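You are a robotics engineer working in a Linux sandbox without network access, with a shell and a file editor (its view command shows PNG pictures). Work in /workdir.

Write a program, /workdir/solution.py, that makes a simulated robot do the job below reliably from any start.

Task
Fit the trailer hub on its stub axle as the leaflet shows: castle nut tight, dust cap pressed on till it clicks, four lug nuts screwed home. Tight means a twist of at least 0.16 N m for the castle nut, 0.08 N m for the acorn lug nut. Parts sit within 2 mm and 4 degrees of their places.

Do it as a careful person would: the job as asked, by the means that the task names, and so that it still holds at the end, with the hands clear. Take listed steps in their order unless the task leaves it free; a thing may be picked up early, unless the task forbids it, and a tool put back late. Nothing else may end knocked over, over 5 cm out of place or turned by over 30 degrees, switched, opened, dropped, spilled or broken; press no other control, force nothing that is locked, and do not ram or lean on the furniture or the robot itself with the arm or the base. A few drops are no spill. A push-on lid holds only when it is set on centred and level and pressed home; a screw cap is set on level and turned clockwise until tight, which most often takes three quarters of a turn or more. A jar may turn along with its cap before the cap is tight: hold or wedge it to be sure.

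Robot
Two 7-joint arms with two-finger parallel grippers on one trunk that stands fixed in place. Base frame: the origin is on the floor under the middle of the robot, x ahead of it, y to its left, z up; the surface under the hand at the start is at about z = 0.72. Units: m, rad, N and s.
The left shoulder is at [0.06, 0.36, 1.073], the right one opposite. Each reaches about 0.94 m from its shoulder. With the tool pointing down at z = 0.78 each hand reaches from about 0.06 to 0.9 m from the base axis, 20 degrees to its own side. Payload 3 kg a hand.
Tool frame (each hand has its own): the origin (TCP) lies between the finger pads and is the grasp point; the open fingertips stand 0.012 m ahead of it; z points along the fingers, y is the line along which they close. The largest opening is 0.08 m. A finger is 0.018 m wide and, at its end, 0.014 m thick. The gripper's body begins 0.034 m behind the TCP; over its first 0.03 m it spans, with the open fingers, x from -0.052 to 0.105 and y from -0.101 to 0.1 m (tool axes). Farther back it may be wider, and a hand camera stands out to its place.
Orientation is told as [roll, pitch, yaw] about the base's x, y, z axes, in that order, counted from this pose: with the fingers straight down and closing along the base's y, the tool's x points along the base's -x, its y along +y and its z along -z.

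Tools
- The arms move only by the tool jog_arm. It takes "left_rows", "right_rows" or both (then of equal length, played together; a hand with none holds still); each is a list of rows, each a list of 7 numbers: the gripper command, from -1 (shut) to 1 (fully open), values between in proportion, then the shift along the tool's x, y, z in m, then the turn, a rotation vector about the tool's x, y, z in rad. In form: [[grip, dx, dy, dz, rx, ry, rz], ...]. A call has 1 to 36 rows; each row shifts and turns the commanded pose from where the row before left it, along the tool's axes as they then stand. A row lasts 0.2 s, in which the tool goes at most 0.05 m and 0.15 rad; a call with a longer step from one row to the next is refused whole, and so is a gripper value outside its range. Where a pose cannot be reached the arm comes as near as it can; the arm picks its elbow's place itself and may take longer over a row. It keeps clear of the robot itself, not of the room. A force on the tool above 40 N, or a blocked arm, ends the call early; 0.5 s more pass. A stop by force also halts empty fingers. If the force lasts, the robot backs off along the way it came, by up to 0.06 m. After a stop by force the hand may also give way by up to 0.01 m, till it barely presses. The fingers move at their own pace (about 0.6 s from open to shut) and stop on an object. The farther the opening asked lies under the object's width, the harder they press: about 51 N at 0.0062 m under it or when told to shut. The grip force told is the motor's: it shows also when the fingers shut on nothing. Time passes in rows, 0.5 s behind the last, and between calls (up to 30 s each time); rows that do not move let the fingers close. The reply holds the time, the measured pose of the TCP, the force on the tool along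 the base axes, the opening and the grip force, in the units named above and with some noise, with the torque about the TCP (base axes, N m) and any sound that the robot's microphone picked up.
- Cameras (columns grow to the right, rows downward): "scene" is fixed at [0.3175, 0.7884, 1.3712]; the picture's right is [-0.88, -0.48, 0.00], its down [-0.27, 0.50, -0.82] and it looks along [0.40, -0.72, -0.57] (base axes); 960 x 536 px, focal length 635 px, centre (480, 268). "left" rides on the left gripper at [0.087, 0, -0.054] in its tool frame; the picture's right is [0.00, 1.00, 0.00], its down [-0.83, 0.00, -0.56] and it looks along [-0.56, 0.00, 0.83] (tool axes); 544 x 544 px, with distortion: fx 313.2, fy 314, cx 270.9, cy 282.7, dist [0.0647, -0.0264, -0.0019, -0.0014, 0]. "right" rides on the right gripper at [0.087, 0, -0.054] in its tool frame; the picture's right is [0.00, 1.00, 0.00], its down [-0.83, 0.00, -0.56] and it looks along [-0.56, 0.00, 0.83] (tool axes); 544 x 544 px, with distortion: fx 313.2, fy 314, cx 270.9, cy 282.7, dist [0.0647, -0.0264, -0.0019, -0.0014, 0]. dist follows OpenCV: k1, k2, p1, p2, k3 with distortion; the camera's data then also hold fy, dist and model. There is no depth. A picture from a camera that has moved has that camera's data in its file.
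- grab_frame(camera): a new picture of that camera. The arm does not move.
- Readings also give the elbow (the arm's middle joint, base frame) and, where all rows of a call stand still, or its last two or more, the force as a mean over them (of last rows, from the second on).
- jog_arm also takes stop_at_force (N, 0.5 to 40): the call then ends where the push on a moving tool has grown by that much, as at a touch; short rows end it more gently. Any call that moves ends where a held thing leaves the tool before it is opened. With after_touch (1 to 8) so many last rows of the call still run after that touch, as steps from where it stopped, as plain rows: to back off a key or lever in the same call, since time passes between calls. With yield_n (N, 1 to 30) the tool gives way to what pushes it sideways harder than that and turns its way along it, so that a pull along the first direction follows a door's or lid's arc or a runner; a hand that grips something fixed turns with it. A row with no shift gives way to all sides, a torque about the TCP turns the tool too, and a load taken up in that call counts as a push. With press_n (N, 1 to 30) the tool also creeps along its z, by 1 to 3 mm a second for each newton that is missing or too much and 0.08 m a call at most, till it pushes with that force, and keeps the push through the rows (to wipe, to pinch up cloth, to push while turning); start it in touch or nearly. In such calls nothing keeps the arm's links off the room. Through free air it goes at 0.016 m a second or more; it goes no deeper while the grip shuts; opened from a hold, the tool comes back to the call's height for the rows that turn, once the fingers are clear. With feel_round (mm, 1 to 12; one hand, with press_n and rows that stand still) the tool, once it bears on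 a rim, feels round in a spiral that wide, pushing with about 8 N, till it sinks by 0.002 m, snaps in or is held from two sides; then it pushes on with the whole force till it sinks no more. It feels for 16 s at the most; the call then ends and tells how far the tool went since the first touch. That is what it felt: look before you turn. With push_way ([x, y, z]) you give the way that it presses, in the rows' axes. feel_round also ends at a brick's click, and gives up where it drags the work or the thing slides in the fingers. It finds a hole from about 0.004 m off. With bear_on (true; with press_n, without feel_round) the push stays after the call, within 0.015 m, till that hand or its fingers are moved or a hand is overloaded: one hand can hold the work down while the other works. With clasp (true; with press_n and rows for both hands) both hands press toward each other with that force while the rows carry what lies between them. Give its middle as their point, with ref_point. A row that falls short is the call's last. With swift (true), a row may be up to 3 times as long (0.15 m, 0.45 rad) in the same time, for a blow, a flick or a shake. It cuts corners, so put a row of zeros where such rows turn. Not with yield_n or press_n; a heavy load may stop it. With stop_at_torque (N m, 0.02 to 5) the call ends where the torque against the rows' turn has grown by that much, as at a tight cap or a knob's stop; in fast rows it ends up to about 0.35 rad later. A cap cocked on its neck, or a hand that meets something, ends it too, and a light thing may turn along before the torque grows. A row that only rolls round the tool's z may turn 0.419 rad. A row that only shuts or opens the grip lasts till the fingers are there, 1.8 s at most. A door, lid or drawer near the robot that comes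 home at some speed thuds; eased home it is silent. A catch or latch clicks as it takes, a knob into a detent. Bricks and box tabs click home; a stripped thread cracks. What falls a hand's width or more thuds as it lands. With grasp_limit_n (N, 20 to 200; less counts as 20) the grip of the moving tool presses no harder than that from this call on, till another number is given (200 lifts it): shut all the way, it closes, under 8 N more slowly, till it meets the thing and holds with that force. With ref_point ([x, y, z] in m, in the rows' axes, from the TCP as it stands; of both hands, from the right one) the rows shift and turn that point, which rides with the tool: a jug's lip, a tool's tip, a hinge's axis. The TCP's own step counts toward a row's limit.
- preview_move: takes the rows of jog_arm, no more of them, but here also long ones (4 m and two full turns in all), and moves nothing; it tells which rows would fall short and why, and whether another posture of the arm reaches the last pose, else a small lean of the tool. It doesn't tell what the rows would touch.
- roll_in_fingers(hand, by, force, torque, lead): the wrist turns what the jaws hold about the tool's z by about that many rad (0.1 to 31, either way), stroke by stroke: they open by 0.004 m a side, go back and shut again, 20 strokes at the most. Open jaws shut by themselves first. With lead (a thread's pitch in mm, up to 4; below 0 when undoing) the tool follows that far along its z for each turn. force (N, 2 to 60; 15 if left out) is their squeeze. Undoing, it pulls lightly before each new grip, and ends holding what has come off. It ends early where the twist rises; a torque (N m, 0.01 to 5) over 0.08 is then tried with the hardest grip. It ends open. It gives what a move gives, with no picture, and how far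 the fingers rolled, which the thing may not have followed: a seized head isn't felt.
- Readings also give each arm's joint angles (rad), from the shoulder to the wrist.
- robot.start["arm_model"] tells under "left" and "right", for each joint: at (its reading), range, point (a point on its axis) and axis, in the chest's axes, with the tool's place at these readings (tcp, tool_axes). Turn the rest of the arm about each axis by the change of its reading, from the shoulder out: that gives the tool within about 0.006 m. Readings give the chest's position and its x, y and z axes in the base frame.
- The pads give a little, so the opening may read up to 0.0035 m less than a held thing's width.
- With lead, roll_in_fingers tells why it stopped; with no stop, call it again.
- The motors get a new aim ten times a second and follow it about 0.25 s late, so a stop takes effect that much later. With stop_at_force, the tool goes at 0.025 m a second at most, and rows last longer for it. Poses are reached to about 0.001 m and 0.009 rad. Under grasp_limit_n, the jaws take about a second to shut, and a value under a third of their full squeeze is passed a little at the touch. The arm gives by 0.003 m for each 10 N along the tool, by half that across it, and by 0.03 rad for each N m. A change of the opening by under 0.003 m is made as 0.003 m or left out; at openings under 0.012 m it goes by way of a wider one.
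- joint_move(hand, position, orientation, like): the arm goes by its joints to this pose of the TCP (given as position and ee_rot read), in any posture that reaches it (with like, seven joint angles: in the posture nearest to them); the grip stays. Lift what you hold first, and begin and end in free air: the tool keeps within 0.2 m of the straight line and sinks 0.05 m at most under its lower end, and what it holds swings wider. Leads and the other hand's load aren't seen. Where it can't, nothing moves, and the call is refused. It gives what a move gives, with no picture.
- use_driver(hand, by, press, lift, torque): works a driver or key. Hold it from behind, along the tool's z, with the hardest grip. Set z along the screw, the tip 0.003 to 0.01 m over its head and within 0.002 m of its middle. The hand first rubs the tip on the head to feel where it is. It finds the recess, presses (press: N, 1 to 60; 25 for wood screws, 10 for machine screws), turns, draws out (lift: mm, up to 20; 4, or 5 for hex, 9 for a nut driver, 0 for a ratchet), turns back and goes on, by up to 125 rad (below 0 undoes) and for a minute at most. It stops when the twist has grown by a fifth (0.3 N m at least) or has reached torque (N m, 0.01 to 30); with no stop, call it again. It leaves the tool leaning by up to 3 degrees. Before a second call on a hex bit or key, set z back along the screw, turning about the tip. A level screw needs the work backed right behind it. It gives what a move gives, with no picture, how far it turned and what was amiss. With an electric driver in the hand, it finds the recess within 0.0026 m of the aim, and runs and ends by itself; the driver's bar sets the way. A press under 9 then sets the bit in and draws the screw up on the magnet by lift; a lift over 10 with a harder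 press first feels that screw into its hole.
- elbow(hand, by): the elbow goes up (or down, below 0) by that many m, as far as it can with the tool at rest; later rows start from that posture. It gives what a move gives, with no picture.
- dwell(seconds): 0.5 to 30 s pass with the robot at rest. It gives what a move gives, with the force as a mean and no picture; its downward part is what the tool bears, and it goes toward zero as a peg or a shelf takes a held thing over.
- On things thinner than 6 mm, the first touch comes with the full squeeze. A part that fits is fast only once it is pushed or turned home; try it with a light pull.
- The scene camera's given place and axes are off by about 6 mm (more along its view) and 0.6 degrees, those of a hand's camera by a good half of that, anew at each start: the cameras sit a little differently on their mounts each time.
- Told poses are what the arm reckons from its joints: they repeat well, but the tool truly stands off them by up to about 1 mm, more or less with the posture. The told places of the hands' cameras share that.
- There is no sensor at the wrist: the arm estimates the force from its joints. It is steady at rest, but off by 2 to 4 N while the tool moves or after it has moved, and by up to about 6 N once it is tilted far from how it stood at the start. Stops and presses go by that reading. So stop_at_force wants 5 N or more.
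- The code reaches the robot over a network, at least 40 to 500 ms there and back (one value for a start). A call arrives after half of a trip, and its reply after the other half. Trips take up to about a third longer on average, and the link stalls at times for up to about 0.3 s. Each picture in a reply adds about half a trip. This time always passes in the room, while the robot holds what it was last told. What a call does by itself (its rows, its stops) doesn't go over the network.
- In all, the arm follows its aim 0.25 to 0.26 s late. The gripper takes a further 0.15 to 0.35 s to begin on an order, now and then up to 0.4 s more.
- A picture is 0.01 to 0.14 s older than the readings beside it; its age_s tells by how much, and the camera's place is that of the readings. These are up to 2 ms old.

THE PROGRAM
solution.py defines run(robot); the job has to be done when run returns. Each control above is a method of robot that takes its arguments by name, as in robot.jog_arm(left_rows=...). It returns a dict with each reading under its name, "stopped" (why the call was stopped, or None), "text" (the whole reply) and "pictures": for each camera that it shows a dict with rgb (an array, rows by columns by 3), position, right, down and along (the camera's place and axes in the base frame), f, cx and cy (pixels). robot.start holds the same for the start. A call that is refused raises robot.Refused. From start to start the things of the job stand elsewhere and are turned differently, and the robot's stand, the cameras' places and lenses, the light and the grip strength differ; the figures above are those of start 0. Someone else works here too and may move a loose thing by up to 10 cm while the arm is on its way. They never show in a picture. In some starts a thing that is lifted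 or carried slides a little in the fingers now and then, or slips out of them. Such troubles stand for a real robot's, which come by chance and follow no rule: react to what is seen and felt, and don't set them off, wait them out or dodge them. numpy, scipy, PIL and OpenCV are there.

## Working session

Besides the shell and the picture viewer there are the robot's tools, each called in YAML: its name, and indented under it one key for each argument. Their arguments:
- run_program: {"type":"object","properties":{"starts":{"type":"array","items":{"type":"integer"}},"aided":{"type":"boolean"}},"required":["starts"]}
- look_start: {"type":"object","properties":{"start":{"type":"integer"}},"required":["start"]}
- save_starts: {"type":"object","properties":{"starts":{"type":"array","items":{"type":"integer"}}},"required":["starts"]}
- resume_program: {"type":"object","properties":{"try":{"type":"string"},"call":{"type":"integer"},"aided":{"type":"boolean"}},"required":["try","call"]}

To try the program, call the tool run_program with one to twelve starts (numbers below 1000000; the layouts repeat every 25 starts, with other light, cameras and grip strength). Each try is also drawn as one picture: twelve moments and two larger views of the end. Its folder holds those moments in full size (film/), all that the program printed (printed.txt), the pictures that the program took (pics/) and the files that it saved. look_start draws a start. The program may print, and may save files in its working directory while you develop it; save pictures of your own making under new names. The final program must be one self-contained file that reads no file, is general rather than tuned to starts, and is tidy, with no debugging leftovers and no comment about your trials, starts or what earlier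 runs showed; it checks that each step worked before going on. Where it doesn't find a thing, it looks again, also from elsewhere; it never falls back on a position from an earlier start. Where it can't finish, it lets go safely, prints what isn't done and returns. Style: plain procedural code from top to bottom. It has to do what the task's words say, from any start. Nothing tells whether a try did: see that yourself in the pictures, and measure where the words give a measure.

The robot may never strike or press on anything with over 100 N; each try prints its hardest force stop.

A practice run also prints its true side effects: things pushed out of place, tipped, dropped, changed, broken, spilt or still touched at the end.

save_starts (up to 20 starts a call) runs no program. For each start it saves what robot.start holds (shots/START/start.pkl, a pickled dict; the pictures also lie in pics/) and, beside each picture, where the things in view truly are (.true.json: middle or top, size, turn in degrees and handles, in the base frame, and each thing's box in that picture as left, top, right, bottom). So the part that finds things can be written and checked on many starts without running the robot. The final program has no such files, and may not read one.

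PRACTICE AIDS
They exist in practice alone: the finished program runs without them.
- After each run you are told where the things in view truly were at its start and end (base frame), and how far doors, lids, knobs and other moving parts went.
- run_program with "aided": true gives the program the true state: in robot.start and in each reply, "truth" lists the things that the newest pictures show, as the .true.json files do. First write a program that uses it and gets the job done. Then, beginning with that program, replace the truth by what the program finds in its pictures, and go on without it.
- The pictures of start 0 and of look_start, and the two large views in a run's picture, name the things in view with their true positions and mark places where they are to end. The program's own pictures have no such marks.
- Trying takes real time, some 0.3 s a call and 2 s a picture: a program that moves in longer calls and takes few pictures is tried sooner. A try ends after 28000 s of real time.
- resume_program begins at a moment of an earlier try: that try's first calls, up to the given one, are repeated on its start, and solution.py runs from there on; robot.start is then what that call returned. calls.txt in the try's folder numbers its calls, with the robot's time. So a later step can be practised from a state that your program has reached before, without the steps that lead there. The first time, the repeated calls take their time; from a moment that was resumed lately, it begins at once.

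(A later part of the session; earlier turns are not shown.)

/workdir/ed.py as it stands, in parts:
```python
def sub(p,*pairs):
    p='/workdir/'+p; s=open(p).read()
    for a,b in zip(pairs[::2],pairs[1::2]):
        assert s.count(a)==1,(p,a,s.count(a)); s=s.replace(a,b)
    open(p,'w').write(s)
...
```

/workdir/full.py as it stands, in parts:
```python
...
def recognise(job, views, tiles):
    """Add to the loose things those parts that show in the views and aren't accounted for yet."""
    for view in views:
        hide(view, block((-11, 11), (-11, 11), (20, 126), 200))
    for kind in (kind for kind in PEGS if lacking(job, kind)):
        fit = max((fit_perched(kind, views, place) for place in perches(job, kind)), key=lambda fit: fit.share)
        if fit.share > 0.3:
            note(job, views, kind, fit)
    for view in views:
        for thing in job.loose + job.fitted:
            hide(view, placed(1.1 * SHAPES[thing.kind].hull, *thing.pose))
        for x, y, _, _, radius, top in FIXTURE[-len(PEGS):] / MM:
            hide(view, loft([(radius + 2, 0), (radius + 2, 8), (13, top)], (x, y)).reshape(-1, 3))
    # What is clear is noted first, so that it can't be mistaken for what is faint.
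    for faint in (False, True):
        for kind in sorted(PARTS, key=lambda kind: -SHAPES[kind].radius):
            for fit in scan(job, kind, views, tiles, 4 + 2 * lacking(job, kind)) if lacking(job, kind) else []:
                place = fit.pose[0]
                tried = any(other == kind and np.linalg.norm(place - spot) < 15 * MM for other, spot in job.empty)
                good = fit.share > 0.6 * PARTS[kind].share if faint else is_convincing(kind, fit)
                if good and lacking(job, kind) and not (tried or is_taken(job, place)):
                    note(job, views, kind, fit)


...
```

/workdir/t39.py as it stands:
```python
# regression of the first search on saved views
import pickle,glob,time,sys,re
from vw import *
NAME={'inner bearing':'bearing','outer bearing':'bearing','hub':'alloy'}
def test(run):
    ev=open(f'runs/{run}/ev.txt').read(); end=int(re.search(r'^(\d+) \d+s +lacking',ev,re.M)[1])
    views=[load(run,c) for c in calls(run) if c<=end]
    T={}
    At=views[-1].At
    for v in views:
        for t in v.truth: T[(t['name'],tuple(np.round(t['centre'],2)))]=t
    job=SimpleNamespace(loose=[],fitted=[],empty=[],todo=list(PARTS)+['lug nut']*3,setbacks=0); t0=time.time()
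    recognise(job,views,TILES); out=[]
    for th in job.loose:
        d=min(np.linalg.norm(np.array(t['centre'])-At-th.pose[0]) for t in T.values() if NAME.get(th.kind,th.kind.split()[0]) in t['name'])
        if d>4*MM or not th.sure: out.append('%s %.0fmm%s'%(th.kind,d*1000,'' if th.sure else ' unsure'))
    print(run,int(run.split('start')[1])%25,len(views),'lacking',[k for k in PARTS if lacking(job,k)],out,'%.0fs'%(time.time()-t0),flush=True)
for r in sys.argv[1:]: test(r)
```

```bash
cd /workdir && cat src/i_grasp.py
```

```text
# ---------------------------------------------------------------- choosing a grasp

def is_upside_down(thing):
    return thing.pose[1][2, 2] < (-0.7 if thing.kind == "lug nut" else -0.35)


def taking_frame(thing):
    """Axes of a thing of which z points to the side that the hand comes from; x runs along a lying lug nut."""
    along = thing.pose[1][:, 2]
    if thing.kind == "lug nut" and abs(along[2]) < 0.7:
        across = unit(np.cross(UP, along))
        return np.array([along, across, np.cross(along, across)]).T
    return thing.pose[1] @ UPSIDE_DOWN if is_upside_down(thing) else thing.pose[1]


def upright_pitch(along):
    """The tool's pitch at which a part stands upright, from the part's axis in the tool's frame."""
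    return np.arctan2(-along[..., 0], -along[..., 2])


def fit_for_mounting(kind, along):
    middle = 38 * DEG if kind == "lug nut" else 0
    return (np.abs(upright_pitch(along) - middle) < 14 * DEG) & (np.abs(along[..., 1]) < np.sin(8 * DEG))


def way_out(axes):
    """The steepest direction in which open fingers leave what lies between them."""
    return unit(UP - axes[..., 2:, 1] * axes[..., 1])


def grasp_choices(job, arm, thing, mounting):
    """Tool poses at a thing with what they cost, cheapest first; the room that they need isn't checked yet."""
    kind, part, frame = thing.kind, PARTS[thing.kind], taking_frame(thing)
    low = part.low if mounting or kind == "hub" else min(part.low, 4 * MM)
    pitches = [-52, -45, -37, -30, -24, -18, -10, 0, 12, 19, 25] + ([38, 50, 62] if frame[2, 2] < 0.7 else [])
    yaws, pitches, heights, aside, spare = (grid.ravel() for grid in np.meshgrid(
        np.arange(0, 360, 15) * DEG, np.array(pitches) * DEG, np.arange(low, part.high + 0.1 * MM, 1.5 * MM),
        np.array([0] if mounting else [0, -3, 3, -6, 6]) * MM, np.array([16, 9, 5]) * MM))
    askew = wrapped(yaws, part.step * DEG)
    # A flat ring is reached by the lower corners of leaning fingers.
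    corner = (9 * MM * np.abs(np.sin(pitches)) + FINGERTIP * (np.cos(pitches) - 1)) * (kind in ("seal", "washer"))
    axes = frame @ attitude(yaws, pitches)
    out = way_out(axes) if frame[2, 2] > 0.7 else frame[:, 2]
    offsets = (heights + corner)[:, None] * out + aside[:, None] * np.cross(out, axes[..., 1])
    places, along = thing.pose[0] + offsets, thing.pose[1][:, 2] @ axes
    usable = (np.abs(askew) < 31 * DEG) & (axes[:, 2, 2] < -0.4)
    overhang = part.aside + 20 * MM * (1 - frame[2, 2]) * (kind == "hub")
    usable &= np.abs(np.sum(offsets * axes[..., 0], 1)) < overhang
    if mounting:
        usable &= (np.abs(askew) < DEG) & fit_for_mounting(kind, along) & (kind != "seal" or frame[2, 2] > 0.99)
    cost = np.full(len(places), np.inf)
    cost[usable] = strain(arm, places[usable], axes[usable])
    if mounting and kind != "lug nut":
        pitch = upright_pitch(along[usable])
        cost[usable] += np.abs(pitch) + 0.5 * strain(arm, np.tile(0.15 * UP, (len(pitch), 1)), attitude(0.0, pitch))
    cost += (50 * (heights - low) + 70 * np.abs(aside) + 35 * (16 * MM - spare) + 4 * askew ** 2
             + 0.4 * (1 + axes[:, 2, 2]) + np.abs(axes[:, 2, 1]) + np.maximum(0, pitches - 25 * DEG)
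             + 0.05 * np.abs(lean_and_yaw(arm, places, axes)[1] - yaw_middle(arm, places)))
    # After setbacks chance has a say, so that the same grasp isn't tried over and over.
    doubt = 0.12 * min(job.setbacks, 5)
    cost += CHANCE.uniform(0, 0.02 + doubt, len(cost)) + doubt * (1 + np.cos(yaws + CHANCE.uniform(0, 2 * np.pi)))
    order = np.argsort(cost)[:np.isfinite(cost).sum()]
    squared = frame @ attitude((yaws - askew)[order] * (kind != "seal"), pitches[order])
    return cost[order], places[order], axes[order], spare[order], np.swapaxes(squared, 1, 2) @ thing.pose[1]


def grasps(job, arm, thing, mounting, count=6):
    """The best ways to take a thing, either as it has to be mounted or just to carry it."""
    cost, places, axes, spare, gripped = grasp_choices(job, arm, thing, mounting)
    solids = solids_of(job, thing)
    gaps = np.array([clearance(thing.pose[0][None] * [1, 1, 0], [solid]) for solid in solids])
    close, hull = solids[gaps < 80 * MM], placed(SHAPES[thing.kind].hull, *thing.pose)
    found = []
    for some in np.array_split(np.arange(len(cost)), len(cost) // 150 + 1):
        if not len(some) or len(found) >= count and cost[some[0]] > found[count - 1].cost:
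            break
        local = (hull - places[some, None]) @ axes[some]
        opening = np.minimum(2 * np.abs(local[..., 1]).max(1) + spare[some], 76 * MM)
        fingers = placed(finger_points(opening), places[some], axes[some])
        shut = clearance(placed(finger_points(PARTS[thing.kind].width), places[some], axes[some]), FIXTURE[:4])
        room = np.minimum(*(clearance(fingers + rise * way_out(axes[some, None]), close) for rise in (3 * MM, 15 * MM)))
        free = ((np.minimum(shut, clearance(fingers, close)) > 0.3 * MM) & (room > 1.2 * MM)
                & (local[..., 2].min(1) > -31 * MM))
        for best, width, gap in zip(some[free], opening[free], room[free]):
            hand = clearance(placed(HAND_POINTS, places[best], axes[best]), solids[gaps < 0.25])
            if hand > 3 * MM:
                tight = max(0, 1 - gap / (4 * MM)) + 0.5 * max(0, 1 - hand / (10 * MM))
                found.append(SimpleNamespace(cost=cost[best] + tight, pose=(places[best], axes[best]), opening=width,
                                             gripped=gripped[best], light=mounting and thing.kind == "seal"))
        found.sort(key=lambda grasp: grasp.cost)
    return found[:count]


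# ---------------------------------------------------------------- picking up and setting down

HOVER = 40 * MM
SEAL_SQUEEZE = 42 * MM


def in_hand(arm, pose):
    """A pose in the tool's frame, midway between the fingers."""
    return (pose[0] - arm.place) @ arm.axes * [1, 0, 1], arm.axes.T @ pose[1]


def held_pose(arm):
    return arm.place + arm.axes @ arm.held.pose[0], arm.axes @ arm.held.pose[1]


def holding_at(held, place, yaw, pitch):
    """Tool poses that bring the middle of the held part to a place."""
    axes = attitude(yaw, pitch)
    return place - axes @ held.pose[0], axes


def see_held(arm):
    """Check in a picture that the part is in the hand, and note how it has slid or swung in the fingers.

    One picture tells distance badly. So the soft seal, and any part that seems to have moved little, is taken to
    have slid straight down.
    """
    held, view, (place, axes) = arm.held, snap(arm), held_pose(arm)
    starts = [(place + arm.axes @ [x * MM, 0, z * MM], turn(arm.axes[:, 1] * swing * DEG) @ axes)
              for x, z, swing in ((0, 0, 0), (0, 1, 0), (0, 5, 0), (5, 0, 0), (-5, 0, 0), (0, 0, 20), (0, 0, -20))]
    shape = SQUEEZED_SEAL if held.kind == "seal" else SHAPES[held.kind]
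    fits = [refine(shape, pose, [view], np.array([2, 0.3, 2]) * MM, np.array([1.5, 6, 2]) * DEG, frame=arm.axes)
            for pose in starts]
    best = max(fits, key=lambda fit: fit.score)
    if best.share < 0.8 * PARTS[held.kind].share:
        return False
    good = [fit.pose for fit in fits if fit.score > 0.88 * best.score]
    moved = np.median([pose[0] for pose in good], 0) - place
    swing = np.arcsin(np.median([np.cross(axes[:, 2], pose[1][:, 2]) @ arm.axes[:, 1] for pose in good]))
    depth, rise = np.linalg.lstsq(np.array([unit(place - view.place), UP]).T, moved, rcond=None)[0]
    if abs(depth) < 5 * MM or held.kind == "seal":
        moved = rise * UP
    if np.linalg.norm(moved) > 1.5 * MM or abs(swing) > 4 * DEG:
        held.pose = in_hand(arm, (place + moved, turn(arm.axes[:, 1] * swing * (abs(swing) > 4 * DEG)) @ axes))
    return True


def still_holds(arm):
    """Whether the part is still in the hand. In a light grip the soft seal can't be felt, so it has to be seen."""
    if arm.held.kind == "seal":
        return see_held(arm) if arm.opening else arm.width > 15 * MM
    return 0.75 * PARTS[arm.held.kind].width < arm.width < PARTS[arm.held.kind].width + 10 * MM


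def carry_through(arm, poses):
    """Follow the poses with a part in the hand. False when it is lost or the arm is held up."""
    for _ in range(3):
        if follow(arm, poses):
            return arm.opening > 0 or still_holds(arm)
        if "left the tool" not in arm.stopped or not still_holds(arm):
            return False
        nearest = np.argmin([np.linalg.norm(place - arm.place) + 0.1 * np.linalg.norm(axes - arm.axes)
                             for place, axes in poses])
        poses = route(arm, arm.aim, poses[nearest]) + poses[nearest + 1:]
    return False


def let_go(arm, rise=HOVER):
    """Open the fingers a little and draw them away from the part."""
    width = max(arm.width, PARTS[arm.held.kind].width) if arm.held else arm.width
    arm.held = None
    set_fingers(arm, min(width + 9 * MM, FULL_OPENING))
    shift(arm, rise * way_out(arm.aim[1]), step=15 * MM)


def twist_off(job, arm, seal):
    """Draw the seal, which clings to its peg, off with a twist as wide as there is room for."""
    middle, (place, axes) = seal.pose[0], arm.aim
    body = np.concatenate([HAND_POINTS, finger_points(PARTS["seal"].width)])
    for angle in (-40, 40, -20, 20, 0):
        twists = turn(np.linspace(0, angle * DEG, 7)[:, None] * UP)
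        places, all_axes = middle + twists @ (place - middle) + np.linspace(0, 7 * MM, 7)[:, None] * UP, twists @ axes
        room = clearance(placed(body, places, all_axes), solids_of(job))
        if room.min() > min(room[0] - MM, 4 * MM) and strain(arm, places, all_axes).max() < 1:
            break
    for goal in ((places[-1], all_axes[-1]), (places[-1] + 33 * MM * UP, all_axes[-1])):
        if not move(arm, *goal, step=15 * MM, angle=0.1):
            move(arm, *goal, step=15 * MM, angle=0.1)
    return see_held(arm)


def pick_up(job, arm, thing, options):
    """Take a thing by the first grasp that the arm can reach. True when it hangs in the hand."""
    kind, part = thing.kind, PARTS[thing.kind]
    for grasp in options:
        (place, axes), arm.opening = grasp.pose, grasp.opening
        hover = (place + HOVER * way_out(axes), axes)
        if travel(job, arm, hover, route(arm, hover, grasp.pose, 10 * MM)):
            break
    else:
        return False
    fit = refine(SHAPES[kind], thing.pose, [snap(arm)], 0.7 * MM, 2 * DEG, (1, 1, 1, 0, 0, 0))
    # Something may hide the thing from here, so this last look isn't allowed to hold up the job for good.
    if job.setbacks < 3 and (fit.share < 0.6 * part.share or np.linalg.norm(fit.pose[0] - thing.pose[0]) > 3 * MM):
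        return False
    move(arm, place - (1.5 * MM * UP if kind == "washer" else 0), step=10 * MM, stop_at_force=7)
    if np.linalg.norm(arm.place - place) > 3 * MM:
        move(arm, hover[0], step=15 * MM)
        return False
    set_fingers(arm, SEAL_SQUEEZE if grasp.light else 0, grasp_limit_n=200 if grasp.light else part.force)
    arm.held = SimpleNamespace(kind=kind, pose=(in_hand(arm, thing.pose)[0], grasp.gripped),
                               up=taking_frame(thing)[:, 2] @ thing.pose[1])
    if kind != "seal" and not still_holds(arm):
        let_go(arm)
        return False
    job.loose = [other for other in job.loose if other is not thing]
    return twist_off(job, arm, thing) if grasp.light else carry_through(arm, route(arm, arm.aim, hover, 8 * MM))


def turn_over(job, giver):
    """Pass a part that hangs upside down to the other hand, which takes it by its top. Gives the arm that has it."""
    taker, held, part = other_arm(job, giver), giver.held, PARTS[giver.held.kind]
    side = np.sign(taker.shoulder[1] - giver.shoulder[1])
    meeting = np.array([-0.14, -giver.origin[1], 0.24])
    axes = turn([side * np.pi / 2, 0, 0]) @ attitude(0.0, upright_pitch(-held.pose[1][:, 2]))
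    way = free_way(job, giver, (meeting - axes @ held.pose[0], axes))
    if not (way and carry_through(giver, way)):
        return giver
    see_held(giver)
    place, top = held_pose(giver)[0], held_pose(giver)[1][:, 2]
    axes = turn([-side * np.pi / 2, 0, 0]) @ attitude(-side * np.pi / 2)
    grip = (place + max(part.low, 6 * MM) * top, axes)
    ready = (grip[0] - 0.15 * axes[:, 2], axes)
    taker.opening = opening = min(part.width + 20 * MM, FULL_OPENING)
    if not travel(job, taker, ready, route(taker, ready, grip)):
        return giver
    move(taker, grip[0] - 35 * MM * axes[:, 2])
    if move(taker, grip[0], step=10 * MM, stop_at_force=9):
        set_fingers(taker, 0, grasp_limit_n=part.force)
        taker.held = SimpleNamespace(kind=held.kind, pose=in_hand(taker, held_pose(giver)), up=UP)
    leaving, staying = (giver, taker) if taker.held and still_holds(taker) else (taker, giver)
    leaving.held = None
    set_fingers(leaving, opening)
    shift(leaving, -0.1 * leaving.aim[1][:, 2], step=20 * MM)
    park(job, leaving)
    return staying


def with_stack(job):
    """The bench as it will be once the hub stands on the axle."""
    return SimpleNamespace(**{**vars(job), "unknown": np.concatenate([job.unknown, FINISHED_HUB])})


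def resting_pitch(arm):
    """The tool's pitch that brings the held part as near to level on the board as the hand allows."""
    held = arm.held
    for pitch in np.linspace(1, 0, 15) * upright_pitch(held.pose[1] @ held.up):
        height = -(placed(SHAPES[held.kind].hull, *held.pose) @ attitude(0.0, pitch)[2]).min()
        if height + (HAND_POINTS @ attitude(0.0, pitch)[2]).min() > 4 * MM:
            break
    return pitch, max(height - MM, MM - (finger_points(arm.width) @ attitude(0.0, pitch)[2]).min())


def set_down(job, arm):
    """Put the held part on a free spot of the board where the left hand can take it as it has to be mounted."""
    held, shape, solids = arm.held, SHAPES[arm.held.kind], solids_of(job)
    pitch, height = resting_pitch(arm)
    x, y, yaws = (grid.ravel() for grid in np.meshgrid(np.arange(-155, 130, 20) * MM, np.arange(-330, 340, 20) * MM,
                                                       np.arange(0, 360, 20) * DEG))
    spots = np.stack([x, y, np.full(len(x), height + attitude(0.0, pitch)[2] @ held.pose[0])], -1)
    places, axes = holding_at(held, spots, yaws, pitch)
    room = clearance(spots[:, None] * [1, 1, 0], solids[2:]) - shape.radius
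    cost = (strain(arm, places, axes) + 2 * np.linalg.norm(places - arm.place, axis=1)
            + 2 * np.maximum(0, 1 - room / (35 * MM))
            + 0.1 * np.abs(lean_and_yaw(arm, places, axes)[1] - lean_and_yaw(arm, *arm.aim)[1]))
    if held.kind == "lug nut":
        domes = axes @ held.pose[1][:, 2]
        again = attitude(np.arctan2(domes[:, 1], domes[:, 0]), -45 * DEG)
    else:
        again = attitude(yaw_middle(job.left, spots))
    cost += 2 * strain(job.left, spots, again)
    cost[(room < 10 * MM) | (x - 0.8 * shape.radius < -180 * MM) | (np.abs(y) + shape.radius > 360 * MM)] = np.inf
    for best in np.argsort(cost)[:min(np.isfinite(cost).sum(), 150)]:
        goal, thing = (places[best], axes[best]), make_thing(held.kind, (spots[best], axes[best] @ held.pose[1]))
        if clearance(placed(HAND_POINTS, *goal), solids) < 2.5 * MM:
            continue
        level = taking_frame(thing)[2, 2] > 0.995 and not is_upside_down(thing)
        if not grasps(with_stack(job), job.left, thing, level, 1):
            continue
        hover = (goal[0] + 25 * MM * UP, goal[1])
        way = free_way(job, arm, hover, route(arm, hover, goal, 10 * MM))
        if way:
            if not carry_through(arm, way):
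                return False
            move(arm, goal[0], step=2.5 * MM, stop_at_force=6)
            job.loose.append(thing)
            let_go(arm)
            return True
    return False


def empty_hand(job, arm):
    """Put down what the hand still holds. Gives the place round which the part has to be sought, if there is one."""
    if arm.held is None or still_holds(arm) and set_down(job, arm):
        return None
    if still_holds(arm):
        move(arm, arm.aim[0] * [1, 1, 0], step=2.5 * MM, stop_at_force=6)
    place = arm.place
    let_go(arm)
    return place


def recover(job, arm):
    """After a step that went wrong: put the part down, or look for it where it fell."""
    job.setbacks += 1
    place = empty_hand(job, arm)
    if place is not None:
        job.empty = []
        search(job, place)


def best_plan(job, things, mounting):
    """The easiest way to take one of the things. Moving it first counts as dearer than taking it for mounting."""
    ways = [(job.left, False, 1.2), (job.right, False, 1.2)] + [(job.left, True, 0)] * mounting
    plans = [SimpleNamespace(cost=options[0].cost + penalty, thing=thing, arm=arm, mounting=direct, options=options)
             for thing in things for arm, direct, penalty in ways
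             for options in [grasps(job, arm, thing, direct)] if options]
    none = SimpleNamespace(cost=np.inf, thing=things[0], arm=nearer_arm(job, things[0].pose[0]), options=[])
    return min(plans, key=lambda plan: plan.cost, default=none)


def carry_out(job, plan):
    """Go one step on with a plan: look at its thing, or take it. True when the thing is held for mounting."""
    arm, thing = plan.arm, plan.thing
    if thing.looked is not arm:
        if not inspect(job, arm, thing):
            search(job, thing.pose[0])
        return False
    park(job, other_arm(job, arm))
    if pick_up(job, arm, thing, plan.options):
        if is_upside_down(thing):
            arm = turn_over(job, arm)
        if plan.mounting or set_down(job, arm):
            return plan.mounting
    thing.looked = None
    recover(job, arm)
    return False


def fetch(job, kind):
    """Get a part into the left hand, held as it has to be mounted. What lies awkwardly or in the way is moved."""
    searches = 0
    for _ in range(24):
        things = [thing for thing in job.loose if thing.kind == kind]
        if not things and searches == 4:
            break
        if not things:
            search(job)
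            searches += 1
            job.setbacks += 1
            continue
        plan = best_plan(job, things, True)
        neighbours = [thing for thing in job.loose
                      if thing.kind != kind and np.linalg.norm(thing.pose[0] - plan.thing.pose[0]) < 90 * MM]
        if plan.thing.looked and not plan.options and neighbours:
            plan = best_plan(job, neighbours, False)
        if carry_out(job, plan):
            return True
    return False


def clear_behind_axle(job):
    """Bring those parts to the front that would be hard to take once the hub stands in the way."""
    for _ in range(12):
        plans = [best_plan(job, [thing], False) for thing in job.loose
                 if thing.kind in ("castle nut", "dust cap", "lug nut")]
        plans = [plan for plan in plans if plan.options
                 and best_plan(with_stack(job), [plan.thing], True).cost > min(plan.cost + 0.6, 3)]
        if not plans:
            return
        carry_out(job, min(plans, key=lambda plan: plan.cost))
```

```bash
cd /workdir && cat src/j_mount.py src/k_lugs.py src/l_run.py
```

```text
# ---------------------------------------------------------------- fitting the parts on the axle

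AXLE_TOP = 126 * MM
CASTLE_YAW, CASTLE_GRIP, CASTLE_PITCH = 60 * DEG, 129.5 * MM, 1.5 * MM
TAPS = np.array([[0, 0, 0]] + [radius * heading(angle * DEG) for radius, first in ((1.1, 0), (2.2, 30))
                               for angle in range(first, 360, 60)]) * MM


def held_height(arm):
    return held_pose(arm)[0][2]


def bring_over(job, arm, place, yaw):
    """Carry the held part, upright, to a place, and allow for any slide in the fingers on the way."""
    for _ in range(3):
        goal = holding_at(arm.held, place, yaw, upright_pitch(arm.held.pose[1][:, 2]))
        near = np.linalg.norm(goal[0] - arm.aim[0]) < 20 * MM
        way = route(arm, arm.aim, goal, 10 * MM) if near else free_way(job, arm, goal, margin=8 * MM)
        before = arm.held.pose
        if not (way and carry_through(arm, way) and see_held(arm)):
            return False
        if not fit_for_mounting(arm.held.kind, arm.held.pose[1][:, 2]):
            return False
        if arm.held.pose is before:
            break
    return True


def lower_onto(arm, rim, narrow, bottom, taps):
    """Lower the held part over a rim and through a narrow place; the heights are those of its middle.

    The hand steers onto its line while the part still has play. Where that lands on the rim, it tries beside.
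    """
    (start, axes), top = arm.aim, held_height(arm)
    for offset in taps:
        line = start + offset - top * UP
        move(arm, line + top * UP, axes)
        for height in np.linspace(top, narrow + 1.5 * MM, 4)[1:]:
            true_up(arm, 0.6)
            if not move(arm, line + height * UP, axes, step=10 * MM, stop_at_force=6):
                break
        else:
            true_up(arm, 0.6)
            if move(arm, line + max(narrow - 8 * MM, bottom) * UP, axes, step=2 * MM, stop_at_force=6):
                move(arm, line + bottom * UP, axes, step=10 * MM, stop_at_force=6)
        if held_height(arm) < rim - 3 * MM:
            return True
        move(arm, np.append(arm.aim[0][:2], start[2]), axes, step=10 * MM)
        if not still_holds(arm):
            break
    return False


def lowest_height(job, arm):
    """How low the held part's middle can be brought over the axle before the hand meets something."""
    heights = np.arange(PARTS[arm.held.kind].seat - 2 * MM, held_height(arm), 0.5 * MM)
    places = arm.aim[0] + (heights[:, None] - held_height(arm)) * UP
    body = np.concatenate([HAND_POINTS, finger_points(arm.width)])
    return heights[np.argmax(clearance(placed(body, places, arm.aim[1]), solids_of(job)) > 1.5 * MM)]


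def put_on_axle(job, arm):
    """Lower the held part over the spindle as far as it or the hand goes, and let go of it."""
    kind = arm.held.kind
    clear = AXLE_TOP + SHAPES[kind].foot
    rim = PARTS[kind].seat + 10 * MM if kind == "dust cap" else clear
    narrow = rim - {"washer": 0, "castle nut": 0, "dust cap": 2}.get(kind, 14) * MM
    if not bring_over(job, arm, (clear + 12 * MM) * UP, CASTLE_YAW if kind == "castle nut" else 0.0):
        return False
    if kind == "seal":
        # Squeezed, it only passes the thread; over that it is let out.
        shift(arm, (AXLE_TOP - 7 * MM - held_height(arm)) * UP, step=10 * MM, stop_at_force=6)
        set_fingers(arm, 47 * MM)
    if not lower_onto(arm, rim, narrow, rim - 8 * MM if kind == "castle nut" else lowest_height(job, arm), TAPS):
        return False
    let_go(arm, 0.17 - arm.place[2])
    return True


def push_down(job, arm, kind, yaw):
    """Level a ring that hangs askew on the spindle, with a fingertip on either side, so that it slides down."""
    arm.opening = 44 * MM if kind == "hub" else 28 * MM
    if travel(job, arm, (0.16 * UP, attitude(yaw)), margin=4 * MM):
        bottom = max(PARTS[kind].seat + SHAPES[kind].foot + FINGERTIP - 6 * MM, 98 * MM)
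        move(arm, bottom * UP, attitude(yaw), step=2 * MM, stop_at_force=15)
        move(arm, 0.16 * UP, step=15 * MM)


def come_from_side(job, arm, height, opening):
    """Lean the hand far over, so that it can get down the spindle. Gives its way in, at whose start it stands."""
    arm.opening = opening
    for yaw in np.array([200, 180, 220, 160]) * DEG:
        middle, axes = height * UP + 8 * MM * heading(yaw), attitude(yaw, -60 * DEG)
        way_in = route(arm, (middle + 50 * MM * (heading(yaw) + UP), axes), (middle, axes), 10 * MM)
        room = clearance(placed(HAND_POINTS, *map(np.array, zip(*way_in))), solids_of(job)).min()
        if room > 2 * MM and travel(job, arm, way_in[0], way_in, 4 * MM):
            return [place for place, _ in way_in]
    return None


def centre_seal(job, arm):
    """Where the seal has caught on the edge of its land, take it from the side and lead it to the middle."""
    views = look_at(job, arm, PARTS["seal"].seat * UP, 0.165, 3, subject=job.fitted[-1])
    fit = fit_askew("seal", views, grid_round((PARTS["seal"].seat + 4 * MM) * UP, 3 * MM), (5, 12))
    way_in = fit.share > PARTS["seal"].share and come_from_side(job, arm, 44 * MM, 66 * MM)
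    if not way_in:
        return False
    if move(arm, way_in[-1] + fit.pose[0] * [1, 1, 0], step=10 * MM, stop_at_force=7):
        set_fingers(arm, 48 * MM, grasp_limit_n=200)
        move(arm, way_in[-1], step=2 * MM, stop_at_force=7)
        shift(arm, -2 * MM * UP, stop_at_force=7)
        set_fingers(arm, 66 * MM)
    return move(arm, way_in[0], step=15 * MM)


def push_inner_bearing_home(job, arm):
    """Push the inner bearing down the foot of the spindle, with the corners of the fingertips on either side."""
    way_in = come_from_side(job, arm, 104 * MM, 30 * MM)
    if way_in:
        if move(arm, way_in[-1], step=10 * MM, stop_at_force=7):
            shift(arm, -41 * MM * UP, step=3 * MM, stop_at_force=12)
            move(arm, way_in[-1], step=15 * MM)
        move(arm, way_in[0], step=15 * MM)


def tighten_castle_nut(job, arm):
    """Turn the castle nut clockwise, stroke by stroke, till the twist rises twice running."""
    arm.opening, yaw, stops = 42 * MM, CASTLE_YAW, 0
    if not travel(job, arm, (0.16 * UP, attitude(yaw))):
        return False
    move(arm, CASTLE_GRIP * UP, step=10 * MM, stop_at_force=7)
    for _ in range(18 if abs(arm.place[2] - CASTLE_GRIP) < 3 * MM else 0):
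        set_fingers(arm, 0, grasp_limit_n=40)
        if not 27 * MM < arm.width < 36 * MM:
            break
        end = yaw - 60 * DEG if stops else CASTLE_YAW - 240 * DEG
        move(arm, (CASTLE_GRIP - CASTLE_PITCH * (yaw - end) / (2 * np.pi)) * UP, attitude(end), angle=0.12,
             stop_at_torque=0.45)
        reached = lean_and_yaw(arm, arm.place, arm.axes)[1]
        stops = 0 if "torque" not in arm.stopped else 1 if yaw - reached > 20 * DEG else stops + 1
        if stops == 2:
            break
        yaw = CASTLE_YAW + wrapped(reached - CASTLE_YAW + 25 * DEG, 60 * DEG) - 25 * DEG
        set_fingers(arm, 42 * MM)
        move(arm, CASTLE_GRIP * UP, attitude(yaw), angle=0.4)
    let_go(arm)
    return stops == 2


def has_clicked(arm):
    return "snap" in arm.heard or "click" in arm.heard


def press_cap_home(job, arm):
    """Press the cap down with the shut fingertips till it clicks."""
    home = PARTS["dust cap"].seat + SHAPES["dust cap"].foot + FINGERTIP
    if not travel(job, arm, ((home + 25 * MM) * UP, attitude(0.0))):
        return False
    set_fingers(arm, 0, grasp_limit_n=20)
    for force in (25, 32, 38):
        move(arm, (home + 10 * MM) * UP, step=10 * MM)
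        move(arm, (home - 15 * MM) * UP, step=2 * MM, stop_at_force=force)
        if has_clicked(arm) or arm.place[2] < home - 4 * MM:
            break
    move(arm, (home + HOVER) * UP, step=15 * MM)
    return has_clicked(arm)


def shows_brass(view, radius, height):
    """Whether the near side of a circle round the axle is yellow."""
    toward = np.arctan2(view.place[1], view.place[0])
    points = np.array([radius * heading(toward + angle * DEG) + height * UP for angle in range(-90, 91, 10)])
    red, _, blue = np.median(sample(view, view.rgb, points[None])[0], 0)
    return blue < 0.75 * red


def washer_lies_flat(views, fit):
    """The bearing under it looks much like a washer: it has to show brass, and not fit better up on the thread."""
    seat = PARTS["washer"].seat
    caught = fit_askew("washer", views, (seat + np.arange(5, 17, 2)[:, None] * MM) * UP, (0, 8, 16))
    if caught.pose[0][2] > seat + 4 * MM and caught.share > max(1.2 * fit.share, 0.33):
        return False
    return any(shows_brass(view, 16 * MM, seat + 1.5 * MM) for view in views)


def is_seated(job, kind, tolerance=2 * MM):
    """Look whether the part that was fitted last sits on the axle at its height."""
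    seat, views = PARTS[kind].seat, []
    for _ in range(2):
        views += look_at(job, job.left, seat * UP, 0.14 + SHAPES[kind].radius, 2, views, job.fitted[-1])
        follow_board(job, views)
        fit = fit_upright(kind, views, np.zeros(3), np.array([seat]))
        if (fit.share > PARTS[kind].share and abs(fit.pose[0][2] - seat) < tolerance
                and (kind != "washer" or washer_lies_flat(views, fit))):
            return True
    return False


def bring_home(job, kind):
    """Screw, press or nudge a part that is on the axle down to its seat. True once it is seen to be there."""
    if kind in ("castle nut", "dust cap"):
        finish = tighten_castle_nut if kind == "castle nut" else press_cap_home
        return any(finish(job, job.left) and is_seated(job, kind) for _ in range(3))
    for yaw in (-90, 0, -135):
        if is_seated(job, kind):
            return True
        if not (kind == "seal" and centre_seal(job, job.left)):
            push_down(job, job.left, kind, yaw * DEG)
        if kind == "inner bearing":
            push_inner_bearing_home(job, job.left)
    # The outer bearing may stay a little cocked in its cup, and the washer with it, till the castle nut draws them in.
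    return is_seated(job, kind, (4 if kind in ("outer bearing", "washer") else 2) * MM)


def look_on_spindle(job, kind):
    """Where a part is caught askew on the spindle, count it among the loose things, so that it is taken again."""
    heights = np.arange(max(PARTS[kind].seat + 5 * MM, 93 * MM), AXLE_TOP + SHAPES[kind].foot + 3 * MM, 3 * MM)
    views = look_at(job, job.left, heights.mean() * UP, 0.14 + SHAPES[kind].radius, 3)
    fit = fit_askew(kind, views, grid_round(np.zeros(3), 9 * MM, heights), (5, 15, 27, 40, 55))
    place, axes = fit.pose
    if fit.share > 0.2 and place[2] > heights[0] and (axes[2, 2] < np.cos(8 * DEG) or np.hypot(*place[:2]) > 2 * MM):
        job.loose.append(make_thing(kind, fit.pose))
        job.loose[-1].looked = job.left


def fit_on_axle(job, kind):
    """Fetch a part and fit it. One that was lost over the axle and lies nowhere near may have landed on it."""
    for _ in range(6):
        if not fetch(job, kind):
            return False
        job.left.heard = ""
        if not put_on_axle(job, job.left):
            recover(job, job.left)
        if lacking(job, kind):
            job.fitted.append(make_thing(kind, (PARTS[kind].seat * UP, UPRIGHT)))
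            if bring_home(job, kind):
                return True
            job.fitted.pop()
            look_on_spindle(job, kind)
    return False


# ---------------------------------------------------------------- the lug nuts

# Each nut is screwed on at the same angle round the axle, where the left hand has room; the hub is turned to it.
WORK_ANGLE = 135 * DEG
STUD_TOP = 81.5 * MM
LUG_PITCH = 1.27 * MM
LUG_TAPS = np.array([[0, 0, 0], [1.5, 0, 0], [-1.5, 0, 0], [3, 0, 0], [-3, 0, 0], [0, 2, 0], [0, -2, 0]]) * MM


def at_stud(angle, height, swing):
    """The tool's pose with a nut between its fingertips, leaning away from the hub and swung round the stud."""
    axes = attitude(angle - np.pi + swing, 30 * DEG)
    return STUD_CIRCLE * heading(angle) + height * UP - 5 * MM * axes[:, 2], axes


def swung(angle, height, start, end, step):
    return [at_stud(angle, height, swing) for swing in np.linspace(start, end, int(abs(end - start) / step) + 2)[1:]]


def reach_stud(job, arm, pose, opening):
    """Bring the open fingers round a stud or its nut, from above."""
    arm.opening = opening
    hover = (pose[0] - HOVER * pose[1][:, 2], pose[1])
    if not travel(job, arm, hover, route(arm, hover, pose), 4 * MM):
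        return False
    move(arm, pose[0], step=10 * MM, stop_at_force=7)
    if np.linalg.norm(arm.place - pose[0]) < 3 * MM:
        arm.aim = pose if not arm.stopped else arm.aim
        return True
    leave_stud(arm, opening)
    return False


def leave_stud(arm, opening=34 * MM):
    arm.held = None
    set_fingers(arm, opening)
    shift(arm, -HOVER * arm.aim[1][:, 2], step=10 * MM)


def look_at_stud(job):
    """The angle of the stud that is nearest to the work angle, and the height of a nut on it, if there is one."""
    hub = next(thing for thing in job.fitted if thing.kind == "hub")
    views = []
    for _ in range(3):
        views += look_at(job, job.left, STUD_CIRCLE * heading(WORK_ANGLE) + 70 * MM * UP, 0.16, 3, views, hub)
        follow_board(job, views)
        fit = fit_upright("capped hub", views, np.zeros(3), np.array([PARTS["hub"].seat]))
        if fit.share > 0.17:
            break
    else:
        return None, None
    angle = WORK_ANGLE + wrapped(np.arctan2(fit.pose[1][1, 0], fit.pose[1][0, 0]), 90 * DEG)
    stud = fit.pose[0] + STUD_CIRCLE * heading(angle)
    hub.solids = make_thing("hub", (hub.pose[0], turn(UP * (angle - 45 * DEG)))).solids
    hub.solids[3::2, 4:] = 12 * MM, 100 * MM
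    nut = fit_upright("lug nut", views, stud, np.arange(76, 97, 2) * MM)
    return angle, nut.pose[0][2] if nut.share > 0.17 else None


def turn_hub(job, arm, angle, has_nut):
    """Take the stud that stands at an angle between the fingers and lead it round to the work angle."""
    height, width = 78 * MM, 26 * MM if has_nut else 15 * MM
    swing = np.clip(WORK_ANGLE - angle, -30 * DEG, 30 * DEG)
    if not reach_stud(job, arm, at_stud(angle, height, swing), width + 12 * MM):
        return
    set_fingers(arm, width)
    shares = np.linspace(0, 1, int(abs(WORK_ANGLE - angle) / (5 * DEG)) + 2)[1:]
    follow(arm, [at_stud(angle + share * (WORK_ANGLE - angle), height, swing * (1 - share)) for share in shares])
    set_fingers(arm, 0, grasp_limit_n=20)
    leave_stud(arm)


def set_nut_on_stud(job, arm, angle):
    """Lower the held nut onto the stud and give it a first turn."""
    stud, rim, yaw = STUD_CIRCLE * heading(angle), STUD_TOP + SHAPES["lug nut"].foot, angle - np.pi
    if not bring_over(job, arm, stud + (rim + 10 * MM) * UP, yaw):
        return False
    if not lower_onto(arm, rim - 2 * MM, rim, rim - 14 * MM, LUG_TAPS @ turn(UP * yaw).T):
        return False
    middle, pitch = arm.aim[0] + arm.aim[1] @ arm.held.pose[0], upright_pitch(arm.held.pose[1][:, 2])
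    follow(arm, [holding_at(arm.held, middle, yaw - swing * DEG, pitch) for swing in (6, 12)])
    leave_stud(arm)
    return True


def run_down_nut(arm, angle, height, count):
    """Give the nut quick strokes of a sixth of a turn each."""
    for first in range(0, count, 3):
        level = height - first * LUG_PITCH / 6
        turning, back = (swung(angle, level, way * 30 * DEG, -way * 30 * DEG, 16 * DEG) for way in (1, -1))
        poses = back[-1:] + turning + turning[-1:] + back
        openings = [18 * MM] * (len(turning) + 1) + [29 * MM] * (len(back) + 1)
        repeats = min(3, count - first)
        if not follow(arm, poses * repeats, openings * repeats, swift=True, grasp_limit_n=200):
            return False
    return True


def tighten_nut(arm, angle, height):
    """Turn the nut on, stroke by stroke, till the twist rises twice running."""
    swing, stops = 30 * DEG, 0
    for _ in range(22):
        set_fingers(arm, 0, grasp_limit_n=40)
        follow(arm, swung(angle, height, swing, min(-30 * DEG, swing - 20 * DEG), 5 * DEG), stop_at_torque=0.35)
        reached = wrapped(lean_and_yaw(arm, arm.place, arm.axes)[1] - angle + np.pi)
        stops = 0 if "torque" not in arm.stopped else 1 if swing - reached > 15 * DEG else stops + 1
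        if stops == 2:
            return True
        set_fingers(arm, 29 * MM)
        swing = reached + 60 * DEG if reached < -20 * DEG else reached
        follow(arm, swung(angle, height, reached, swing, 7 * DEG))
    return False


def screw_home(job, arm, angle, height):
    """Screw down the nut that stands at a height on the stud."""
    seat = PARTS["lug nut"].seat
    if not reach_stud(job, arm, at_stud(angle, height, 30 * DEG), 34 * MM):
        return False
    count = int((height - seat - 1.2 * MM) / LUG_PITCH * 6)
    tight = run_down_nut(arm, angle, height, count) and tighten_nut(arm, angle, seat + 2 * MM)
    leave_stud(arm)
    return tight


def fit_lug_nuts(job):
    """Screw a nut home on each stud in turn, and leave the hub turned as the leaflet shows it."""
    arm, in_work, tight = job.left, False, False
    for _ in range(40):
        angle, height = look_at_stud(job)
        if angle is None:
            return False
        home = height is not None and height < PARTS["lug nut"].seat + 2 * MM
        if in_work and tight and home:
            job.todo.remove("lug nut")
            in_work, job.setbacks = False, 0
        if job.todo and home and not in_work:
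            turn_hub(job, arm, angle + 90 * DEG, False)
        elif abs(angle - WORK_ANGLE) > (8 if job.todo else 2) * DEG:
            turn_hub(job, arm, angle, height is not None)
        elif not job.todo:
            return True
        elif height is not None:
            in_work, tight = True, screw_home(job, arm, angle, height)
        elif fetch(job, "lug nut"):
            in_work, tight = set_nut_on_stud(job, arm, angle), False
            if not in_work:
                recover(job, arm)
        else:
            return False
    return False


# ---------------------------------------------------------------- the job

def locate_axle(job, start):
    """Roughly where the axle stands. Where the first pictures don't show it, the hands look from other places."""
    pictures = [straightened(start["pictures"][name]) for name in ("left", "right")]
    for x, y in ((0.55, 0.2), (0.45, 0.35), (0.65, 0.3)):
        if find_plate(pictures) is not None:
            break
        for arm in (job.left, job.right):
            move(arm, [x, np.copysign(y, arm.shoulder[1]), 0.38], attitude(0.0))
            pictures.append(snap(arm).picture)
    return find_plate(pictures)


def get_to_know_the_bench(job, start):
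    """Find the axle, calibrate both hands' cameras on its plate and find the parts."""
    origin = locate_axle(job, start)
    if origin is None:
        return False
    set_origin(job.right, origin)
    views = []
    for arm in (job.right, job.left):
        set_origin(job.left, job.right.origin)
        taken = calibrate(job, arm)
        if not taken:
            return False
        views += taken
    search(job, views=views)
    for _ in range(8):
        doubtful = [thing for thing in job.loose if not thing.sure]
        if doubtful:
            inspect(job, nearer_arm(job, doubtful[0].pose[0]), doubtful[0])
        elif any(lacking(job, kind) for kind in PARTS):
            search(job)
    return True


def do_steps(job):
    if not job.fitted:
        clear_behind_axle(job)
    while job.todo[0] != "lug nut":
        job.setbacks = 0
        if not fit_on_axle(job, job.todo[0]):
            return False
        job.todo.pop(0)
    return fit_lug_nuts(job)


def make_job(robot):
    return SimpleNamespace(left=make_arm(robot, "left"), right=make_arm(robot, "right"), loose=[], fitted=[], empty=[],
                           unknown=ANY_PART, todo=list(PARTS) + ["lug nut"] * 3, setbacks=0)


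def run(robot):
    job, done = make_job(robot), False
    try:
        done = get_to_know_the_bench(job, robot.start) and do_steps(job)
    except robot.Refused as refusal:
        print("A move was refused:", refusal)
    for arm in (job.left, job.right):
        empty_hand(job, arm)
        park(job, arm)
    print("The hub is fitted." if done else "Not done: " + (", ".join(job.todo) or "turning the hub to its angle"))
```

```bash
cd /workdir && cat reg_out.txt | cut -c1-160 | head -22; cat exp/main.py; cat mk.sh; cat near.py
```

```text
025_start127 2 28 lacking [] ['washer 88mm', 'castle nut 232mm unsure', 'lug nut 1mm unsure'] 65s
024_start102 2 26 lacking [] ['lug nut 11mm unsure'] 61s
043_start178 3 28 lacking [] ['lug nut 1mm unsure'] 55s
030_start153 3 28 lacking [] ['lug nut 1mm unsure'] 58s
018_start3 3 26 lacking [] ['lug nut 1mm unsure'] 55s
030_start154 4 28 lacking [] [] 42s
025_start130 5 28 lacking [] ['castle nut 3mm unsure'] 47s
018_start5 5 26 lacking [] ['castle nut 3mm unsure', 'lug nut 470mm unsure'] 54s
029_start131 6 28 lacking [] [] 42s
024_start106 6 26 lacking [] [] 39s
043_start182 7 28 lacking [] [] 39s
030_start157 7 28 lacking [] [] 38s
018_start7 7 26 lacking [] [] 54s
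025_start133 8 28 lacking [] [] 46s
043_start184 9 28 lacking [] [] 39s
030_start159 9 28 lacking [] [] 42s
018_start9 9 26 lacking [] [] 40s
030_start160 10 28 lacking [] [] 43s
043_start186 11 28 lacking [] [] 47s
030_start161 11 28 lacking [] [] 48s
018_start11 11 26 lacking [] [] 43s
036_start162 12 28 lacking [] [] 44s
# ---- dev harness round the real program
import functools as _ft, traceback as _tb, copy as _copy
EV=SimpleNamespace(f=None,depth=0,job=None,n=0,At=None)
LIMIT=2000
def ev(*a):
    global LIMIT
    if _time.time()-DEV.t0>LIMIT: LIMIT=1e9; raise RuntimeError('time limit')
    line=f"{DEV.calls} {int(DEV.clock)}s "+'  '*EV.depth+' '.join(str(x) for x in a); EV.f.write(line+'\n'); dlog(line)
def mm(p): return '('+','.join('%.1f'%(x*1000) for x in p)+')'
def pstr(pose):
    z=pose[1][:,2]; return mm(pose[0])+' tilt%.0f dir%.0f'%(np.degrees(np.arccos(np.clip(z[2],-1,1))),np.degrees(np.arctan2(z[1],z[0])))
def tr(kind,place,arm=None):
    if not DEV.truth or EV.At is None: return ''
    t=true({'inner bearing':'bearing','outer bearing':'bearing','hub':'alloy'}.get(kind,kind.split()[0]),place+EV.At)
    if t and arm: return f" TRUE in hand {mm((np.array(t['centre'])-EV.At-arm.place)@arm.axes)} t{t['tilt']:.0f}"
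    return f" TRUE d{mm(np.array(t['centre'])-EV.At-place)} y{t['yaw']:.0f} t{t['tilt']:.0f}" if t else ' TRUE -'
def desc(x):
    if isinstance(x,SimpleNamespace):
        if hasattr(x,'todo'): return ''
        if hasattr(x,'robot'): return x.name[0].upper()
        if hasattr(x,'options'): return f"plan[{x.thing.kind} {mm(x.thing.pose[0])} {x.arm.name[0].upper()} m={getattr(x,'mounting',None)} c={x.cost:.2f}]"
        if hasattr(x,'share'): return f"fit[{pstr(x.pose)} sh{x.share:.2f} sc{x.score:.0f}]"
        if hasattr(x,'solids'): return f"{x.kind}{pstr(x.pose)}"+tr(x.kind,x.pose[0])
        if hasattr(x,'opening'): return f"grasp[{mm(x.pose[0])} pitch{np.degrees(np.arcsin(x.pose[1][2,0])):.0f} o{x.opening*1000:.0f} c{x.cost:.2f}]"
        return '.'
    if isinstance(x,np.ndarray): return mm(x) if x.shape==(3,) else '#'
    if isinstance(x,(list,tuple)): return '['+(desc(x[0]) if len(x)!=2 and len(x) else ' '.join(desc(y) for y in x))+(f' x{len(x)}' if len(x)>2 else '')+']'
    if isinstance(x,(float,np.floating)): return '%.4f'%x
    return str(x)[:20]
def wrap(name,enter=True):
    f=globals()[name]
    @_ft.wraps(f)
    def g(*a,**k):
        args=' '.join(desc(x) for x in a)
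        if enter: ev('>',name,args)
        EV.depth+=1; t=_time.process_time()
        try: r=f(*a,**k)
        finally: EV.depth-=1
        t=_time.process_time()-t
        ev('<',name,'' if enter else args,'=',desc(r),f'cpu{t:.0f}' if t>3 else ''); return r
    globals()[name]=g
for _n in 'search inspect pick_up set_down recover fetch carry_out clear_behind_axle put_on_axle tighten_castle_nut press_cap_home bring_home look_on_spindle turn_over fit_on_axle set_nut_on_stud screw_home turn_hub push_down centre_seal'.split(): wrap(_n)
for _n in 'is_seated calibrate bring_over lower_onto lowest_height look_at_stud reach_stud run_down_nut tighten_nut'.split(): wrap(_n,False)
_refine=refine; LAST=[]
def refine(*a,**k):
    r=_refine(*a,**k); LAST.append(r); return r
_see_held=see_held
def see_held(arm):
    LAST.clear(); before=arm.held.pose; r=_see_held(arm); b=max(LAST,key=lambda f:f.score); p=in_hand(arm,b.pose)
    ev('see_held',arm.held.kind,r,'was',mm(before[0]),'up%.0f'%np.degrees(upright_pitch(before[1][:,2])),'fit',mm(p[0]),'up%.0f'%np.degrees(upright_pitch(p[1][:,2])),'sh',' '.join('%.2f'%f.share for f in LAST),'sc%.0f'%b.score,'w%.1f'%(arm.width*1000),tr(arm.held.kind,arm.place+arm.axes@arm.held.pose[0],arm) if arm.held else ''); return r
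INSP=[None]; _inspect=inspect
def inspect(job,arm,thing):
    INSP[0]=thing.pose; return _inspect(job,arm,thing)
_best_fit=best_fit
def best_fit(kind,views,poses,rounds=0):
    r=_best_fit(kind,views,poses,rounds)
    if rounds>1: ev('close',kind,desc(r),len(views),'views',tr(kind,r.pose[0]))
    return r
_fit_upright=fit_upright
def fit_upright(kind,views,place,heights):
    r=_fit_upright(kind,views,place,heights); ev('upright',kind,desc(r),'yaw%.0f'%np.degrees(np.arctan2(r.pose[1][1,0],r.pose[1][0,0])),len(views),'views',tr(kind,r.pose[0])); return r
_recognise=recognise
def recognise(job,views,tiles):
    n=len(job.loose); _recognise(job,views,tiles)
    for t in job.loose[n:]: ev('found',desc(t))
    ev('lacking',[k for k in PARTS if lacking(job,k)],len(views),'views')
_follow=follow
def follow(arm,poses,openings=None,**o):
    r=_follow(arm,poses,openings,**o)
    h=[l for l in arm.text.split('\n') if 'heard' in l]
    if not r or h: ev('stop',arm.name[0],mm(arm.place),'goal',mm(poses[-1][0]),'F',arm.force,'w%.1f'%(arm.width*1000),str(arm.stopped)[:60],h or '')
    return r
_true_up=true_up
def true_up(arm,share):
    EV.errs.append(mm(arm.place-arm.aim[0])); _true_up(arm,share)
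EV.errs=[]; _lower_onto=lower_onto
def lower_onto(arm,*a):
    EV.errs=[]; r=_lower_onto(arm,*a); ev('steer',*EV.errs[-4:],'end',mm(arm.place+arm.axes@arm.held.pose[0])); return r
_can_follow=can_follow
def can_follow(arm,poses):
    r=_can_follow(arm,poses)
    if not r: ev('cannot',arm.name[0],mm(poses[-1][0]))
    return r
_free_way=free_way
def free_way(job,arm,goal,*a,**k):
    w=_free_way(job,arm,goal,*a,**k)
    if arm.held and w: ev('way',' '.join('%.0f'%(p[0][2]*1000) for p in w))
    if not w: ev('noway',arm.name[0],mm(goal[0]))
    return w
_snap=snap
def snap(arm):
    v=_snap(arm); EV.n+=1; ev('snap',EV.n,arm.name[0],mm(arm.place)) if VERBOSE else None
    if EV.At is None and DEV.truth:
        t=true('stub',np.zeros(3))
        if t: EV.At=np.array([*t['centre'][:2],BOARD_HEIGHT])
    _pickle.dump(dict(jpg=cv2.imencode('.jpg',v.rgb,[1,95])[1],pic={k:x for k,x in v.picture.items() if k not in('rgb','filled')},mount=arm.mount,origin=arm.origin,tool=(arm.place,arm.axes,arm.width),truth=DEV.truth,call=DEV.calls,held=arm.held,At=EV.At),open('views/%04d.pkl'%DEV.calls,'wb'))
    return v
VERBOSE=False
_search=search; EV.searches=0; MAX_SEARCHES=3
def search(job,near=None,views=()):
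    EV.searches+=near is None
    if EV.searches>MAX_SEARCHES: raise RuntimeError('too many searches')
    return _search(job,near,views)
def checkpoint(job,tag):
    job.left.robot.dwell(seconds=0.5); r=job.left.robot; job.left.robot=job.right.robot=None
    _pickle.dump((job,EV.At),open('ck_%d.pkl'%DEV.calls,'wb')); job.left.robot=job.right.robot=r; ev('CHECKPOINT',tag)
_fit_on_axle=fit_on_axle
def fit_on_axle(job,kind):
    checkpoint(job,kind); r=_fit_on_axle(job,kind); print(kind.split()[0],int(DEV.clock),'ok' if r else 'FAILED',end='; '); return r
_fit_lug_nuts=fit_lug_nuts
def fit_lug_nuts(job):
    checkpoint(job,'lugs'); return _fit_lug_nuts(job)
_run=run; RESUME=None
def run(robot):
    robot=Spy(robot); EV.f=open('ev.txt','w',buffering=1); _os.makedirs('views',exist_ok=True)
    try:
        if RESUME:
            job,EV.At=_pickle.load(open(RESUME,'rb')); job.left.robot=job.right.robot=robot
            print('done' if do_steps(job) else 'NOT DONE',job.todo)
        else: _run(robot)
    except Exception: print(_tb.format_exc()[-300:]); ev(_tb.format_exc())
    print('calls',DEV.calls,'clock',DEV.clock,'real',int(_time.time()-DEV.t0))
#!/bin/bash
# mk.sh EXPERIMENT : solution.py = src + dev + experiment
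cd /workdir; cat src/*.py > full.py; cat full.py dev.py $1 > solution.py; python -c "import ast;ast.parse(open('solution.py').read())"; wc -l full.py
import sys,glob,re
for f in sorted(glob.glob(f'runs/{sys.argv[1]}*/ev.txt')):
    if len(sys.argv)>2 and f.split('start')[1].split('/')[0] in sys.argv[2:]: continue
    out=[]; L=[re.sub(' +',' ',l.strip()) for l in open(f)]; last=''
    for i,l in enumerate(L):
        c=l.split()[0] if l else ''; b=' '.join(l.split()[2:])
        if b.startswith('> pick_up') or b.startswith('> inspect'): last=' '.join(b.split()[2:4]).split('(')[0]
        t=None
        if re.match(r'< (pick_up|set_down|put_on_axle|tighten_castle_nut|press_cap_home|set_nut_on_stud|screw_home|fetch|bring_home) += False',b): t=b.split()[1]+'✗'+(f'[{last}]' if 'pick_up' in b or 'set_' in b or 'put_' in b else '')
        elif re.match(r'< (is_seated|lower_onto|bring_over|reach_stud|run_down_nut|tighten_nut).* = False',b): t=b.split()[1]+'✗'+(b.split()[2] if 'is_seated' in b else '')
        elif b.startswith('< inspect = None'): t=f'gone[{last}]'
        elif b.startswith('> search') and int(c)>60: t='SEARCH' if 'None' in b else 'near'
        elif b.startswith(('> push_down','> centre_seal','> turn_over','> look_on_spindle')): t=b.split()[1]
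        elif b.startswith('stop') and ('thud' in b or 'crack' in b): t='THUD'
        elif b.startswith('stop') and 'left the tool' in b and last.split()[-1]!='seal': t='LEFT'+f'[{last}]'
        elif b.startswith('stop') and ('blocked' in b or 'reach' in b or 'above' in b): t='BLOCK'
        elif b.startswith('see_held') and 'False' in b.split('was')[0]: t='unseen'
        elif b.startswith('> set_down'): t='sd'
        if t: out.append(f'{c}:{t}' if t!='sd' else t)
    print(f.split('/')[1],' '.join(out),'| turn_hub',sum('> turn_hub' in l for l in L),'screw',sum('> screw_home' in l for l in L))
```

```bash
cd /workdir && pkill -f t39.py; python - <<'E'
from ed import *
sub('src/h_things.py',"        if fit.share > 0.3:\n","        if fit.share > (0.3 if job.setbacks or job.empty else 0.2):\n")
E
grep -n "0.3 if job" src/h_things.py; cp exp/main.py exp/cur.py; echo "MAX_SEARCHES=7; LIMIT=9000" >> exp/cur.py; ./mk.sh exp/cur.py; awk 'length>120' full.py | head; df -h /workdir | tail -1
```

```text
85:        if fit.share > (0.3 if job.setbacks or job.empty else 0.2):
1819 full.py
/dev/vda        252G  2.7G   79G   4% /
```

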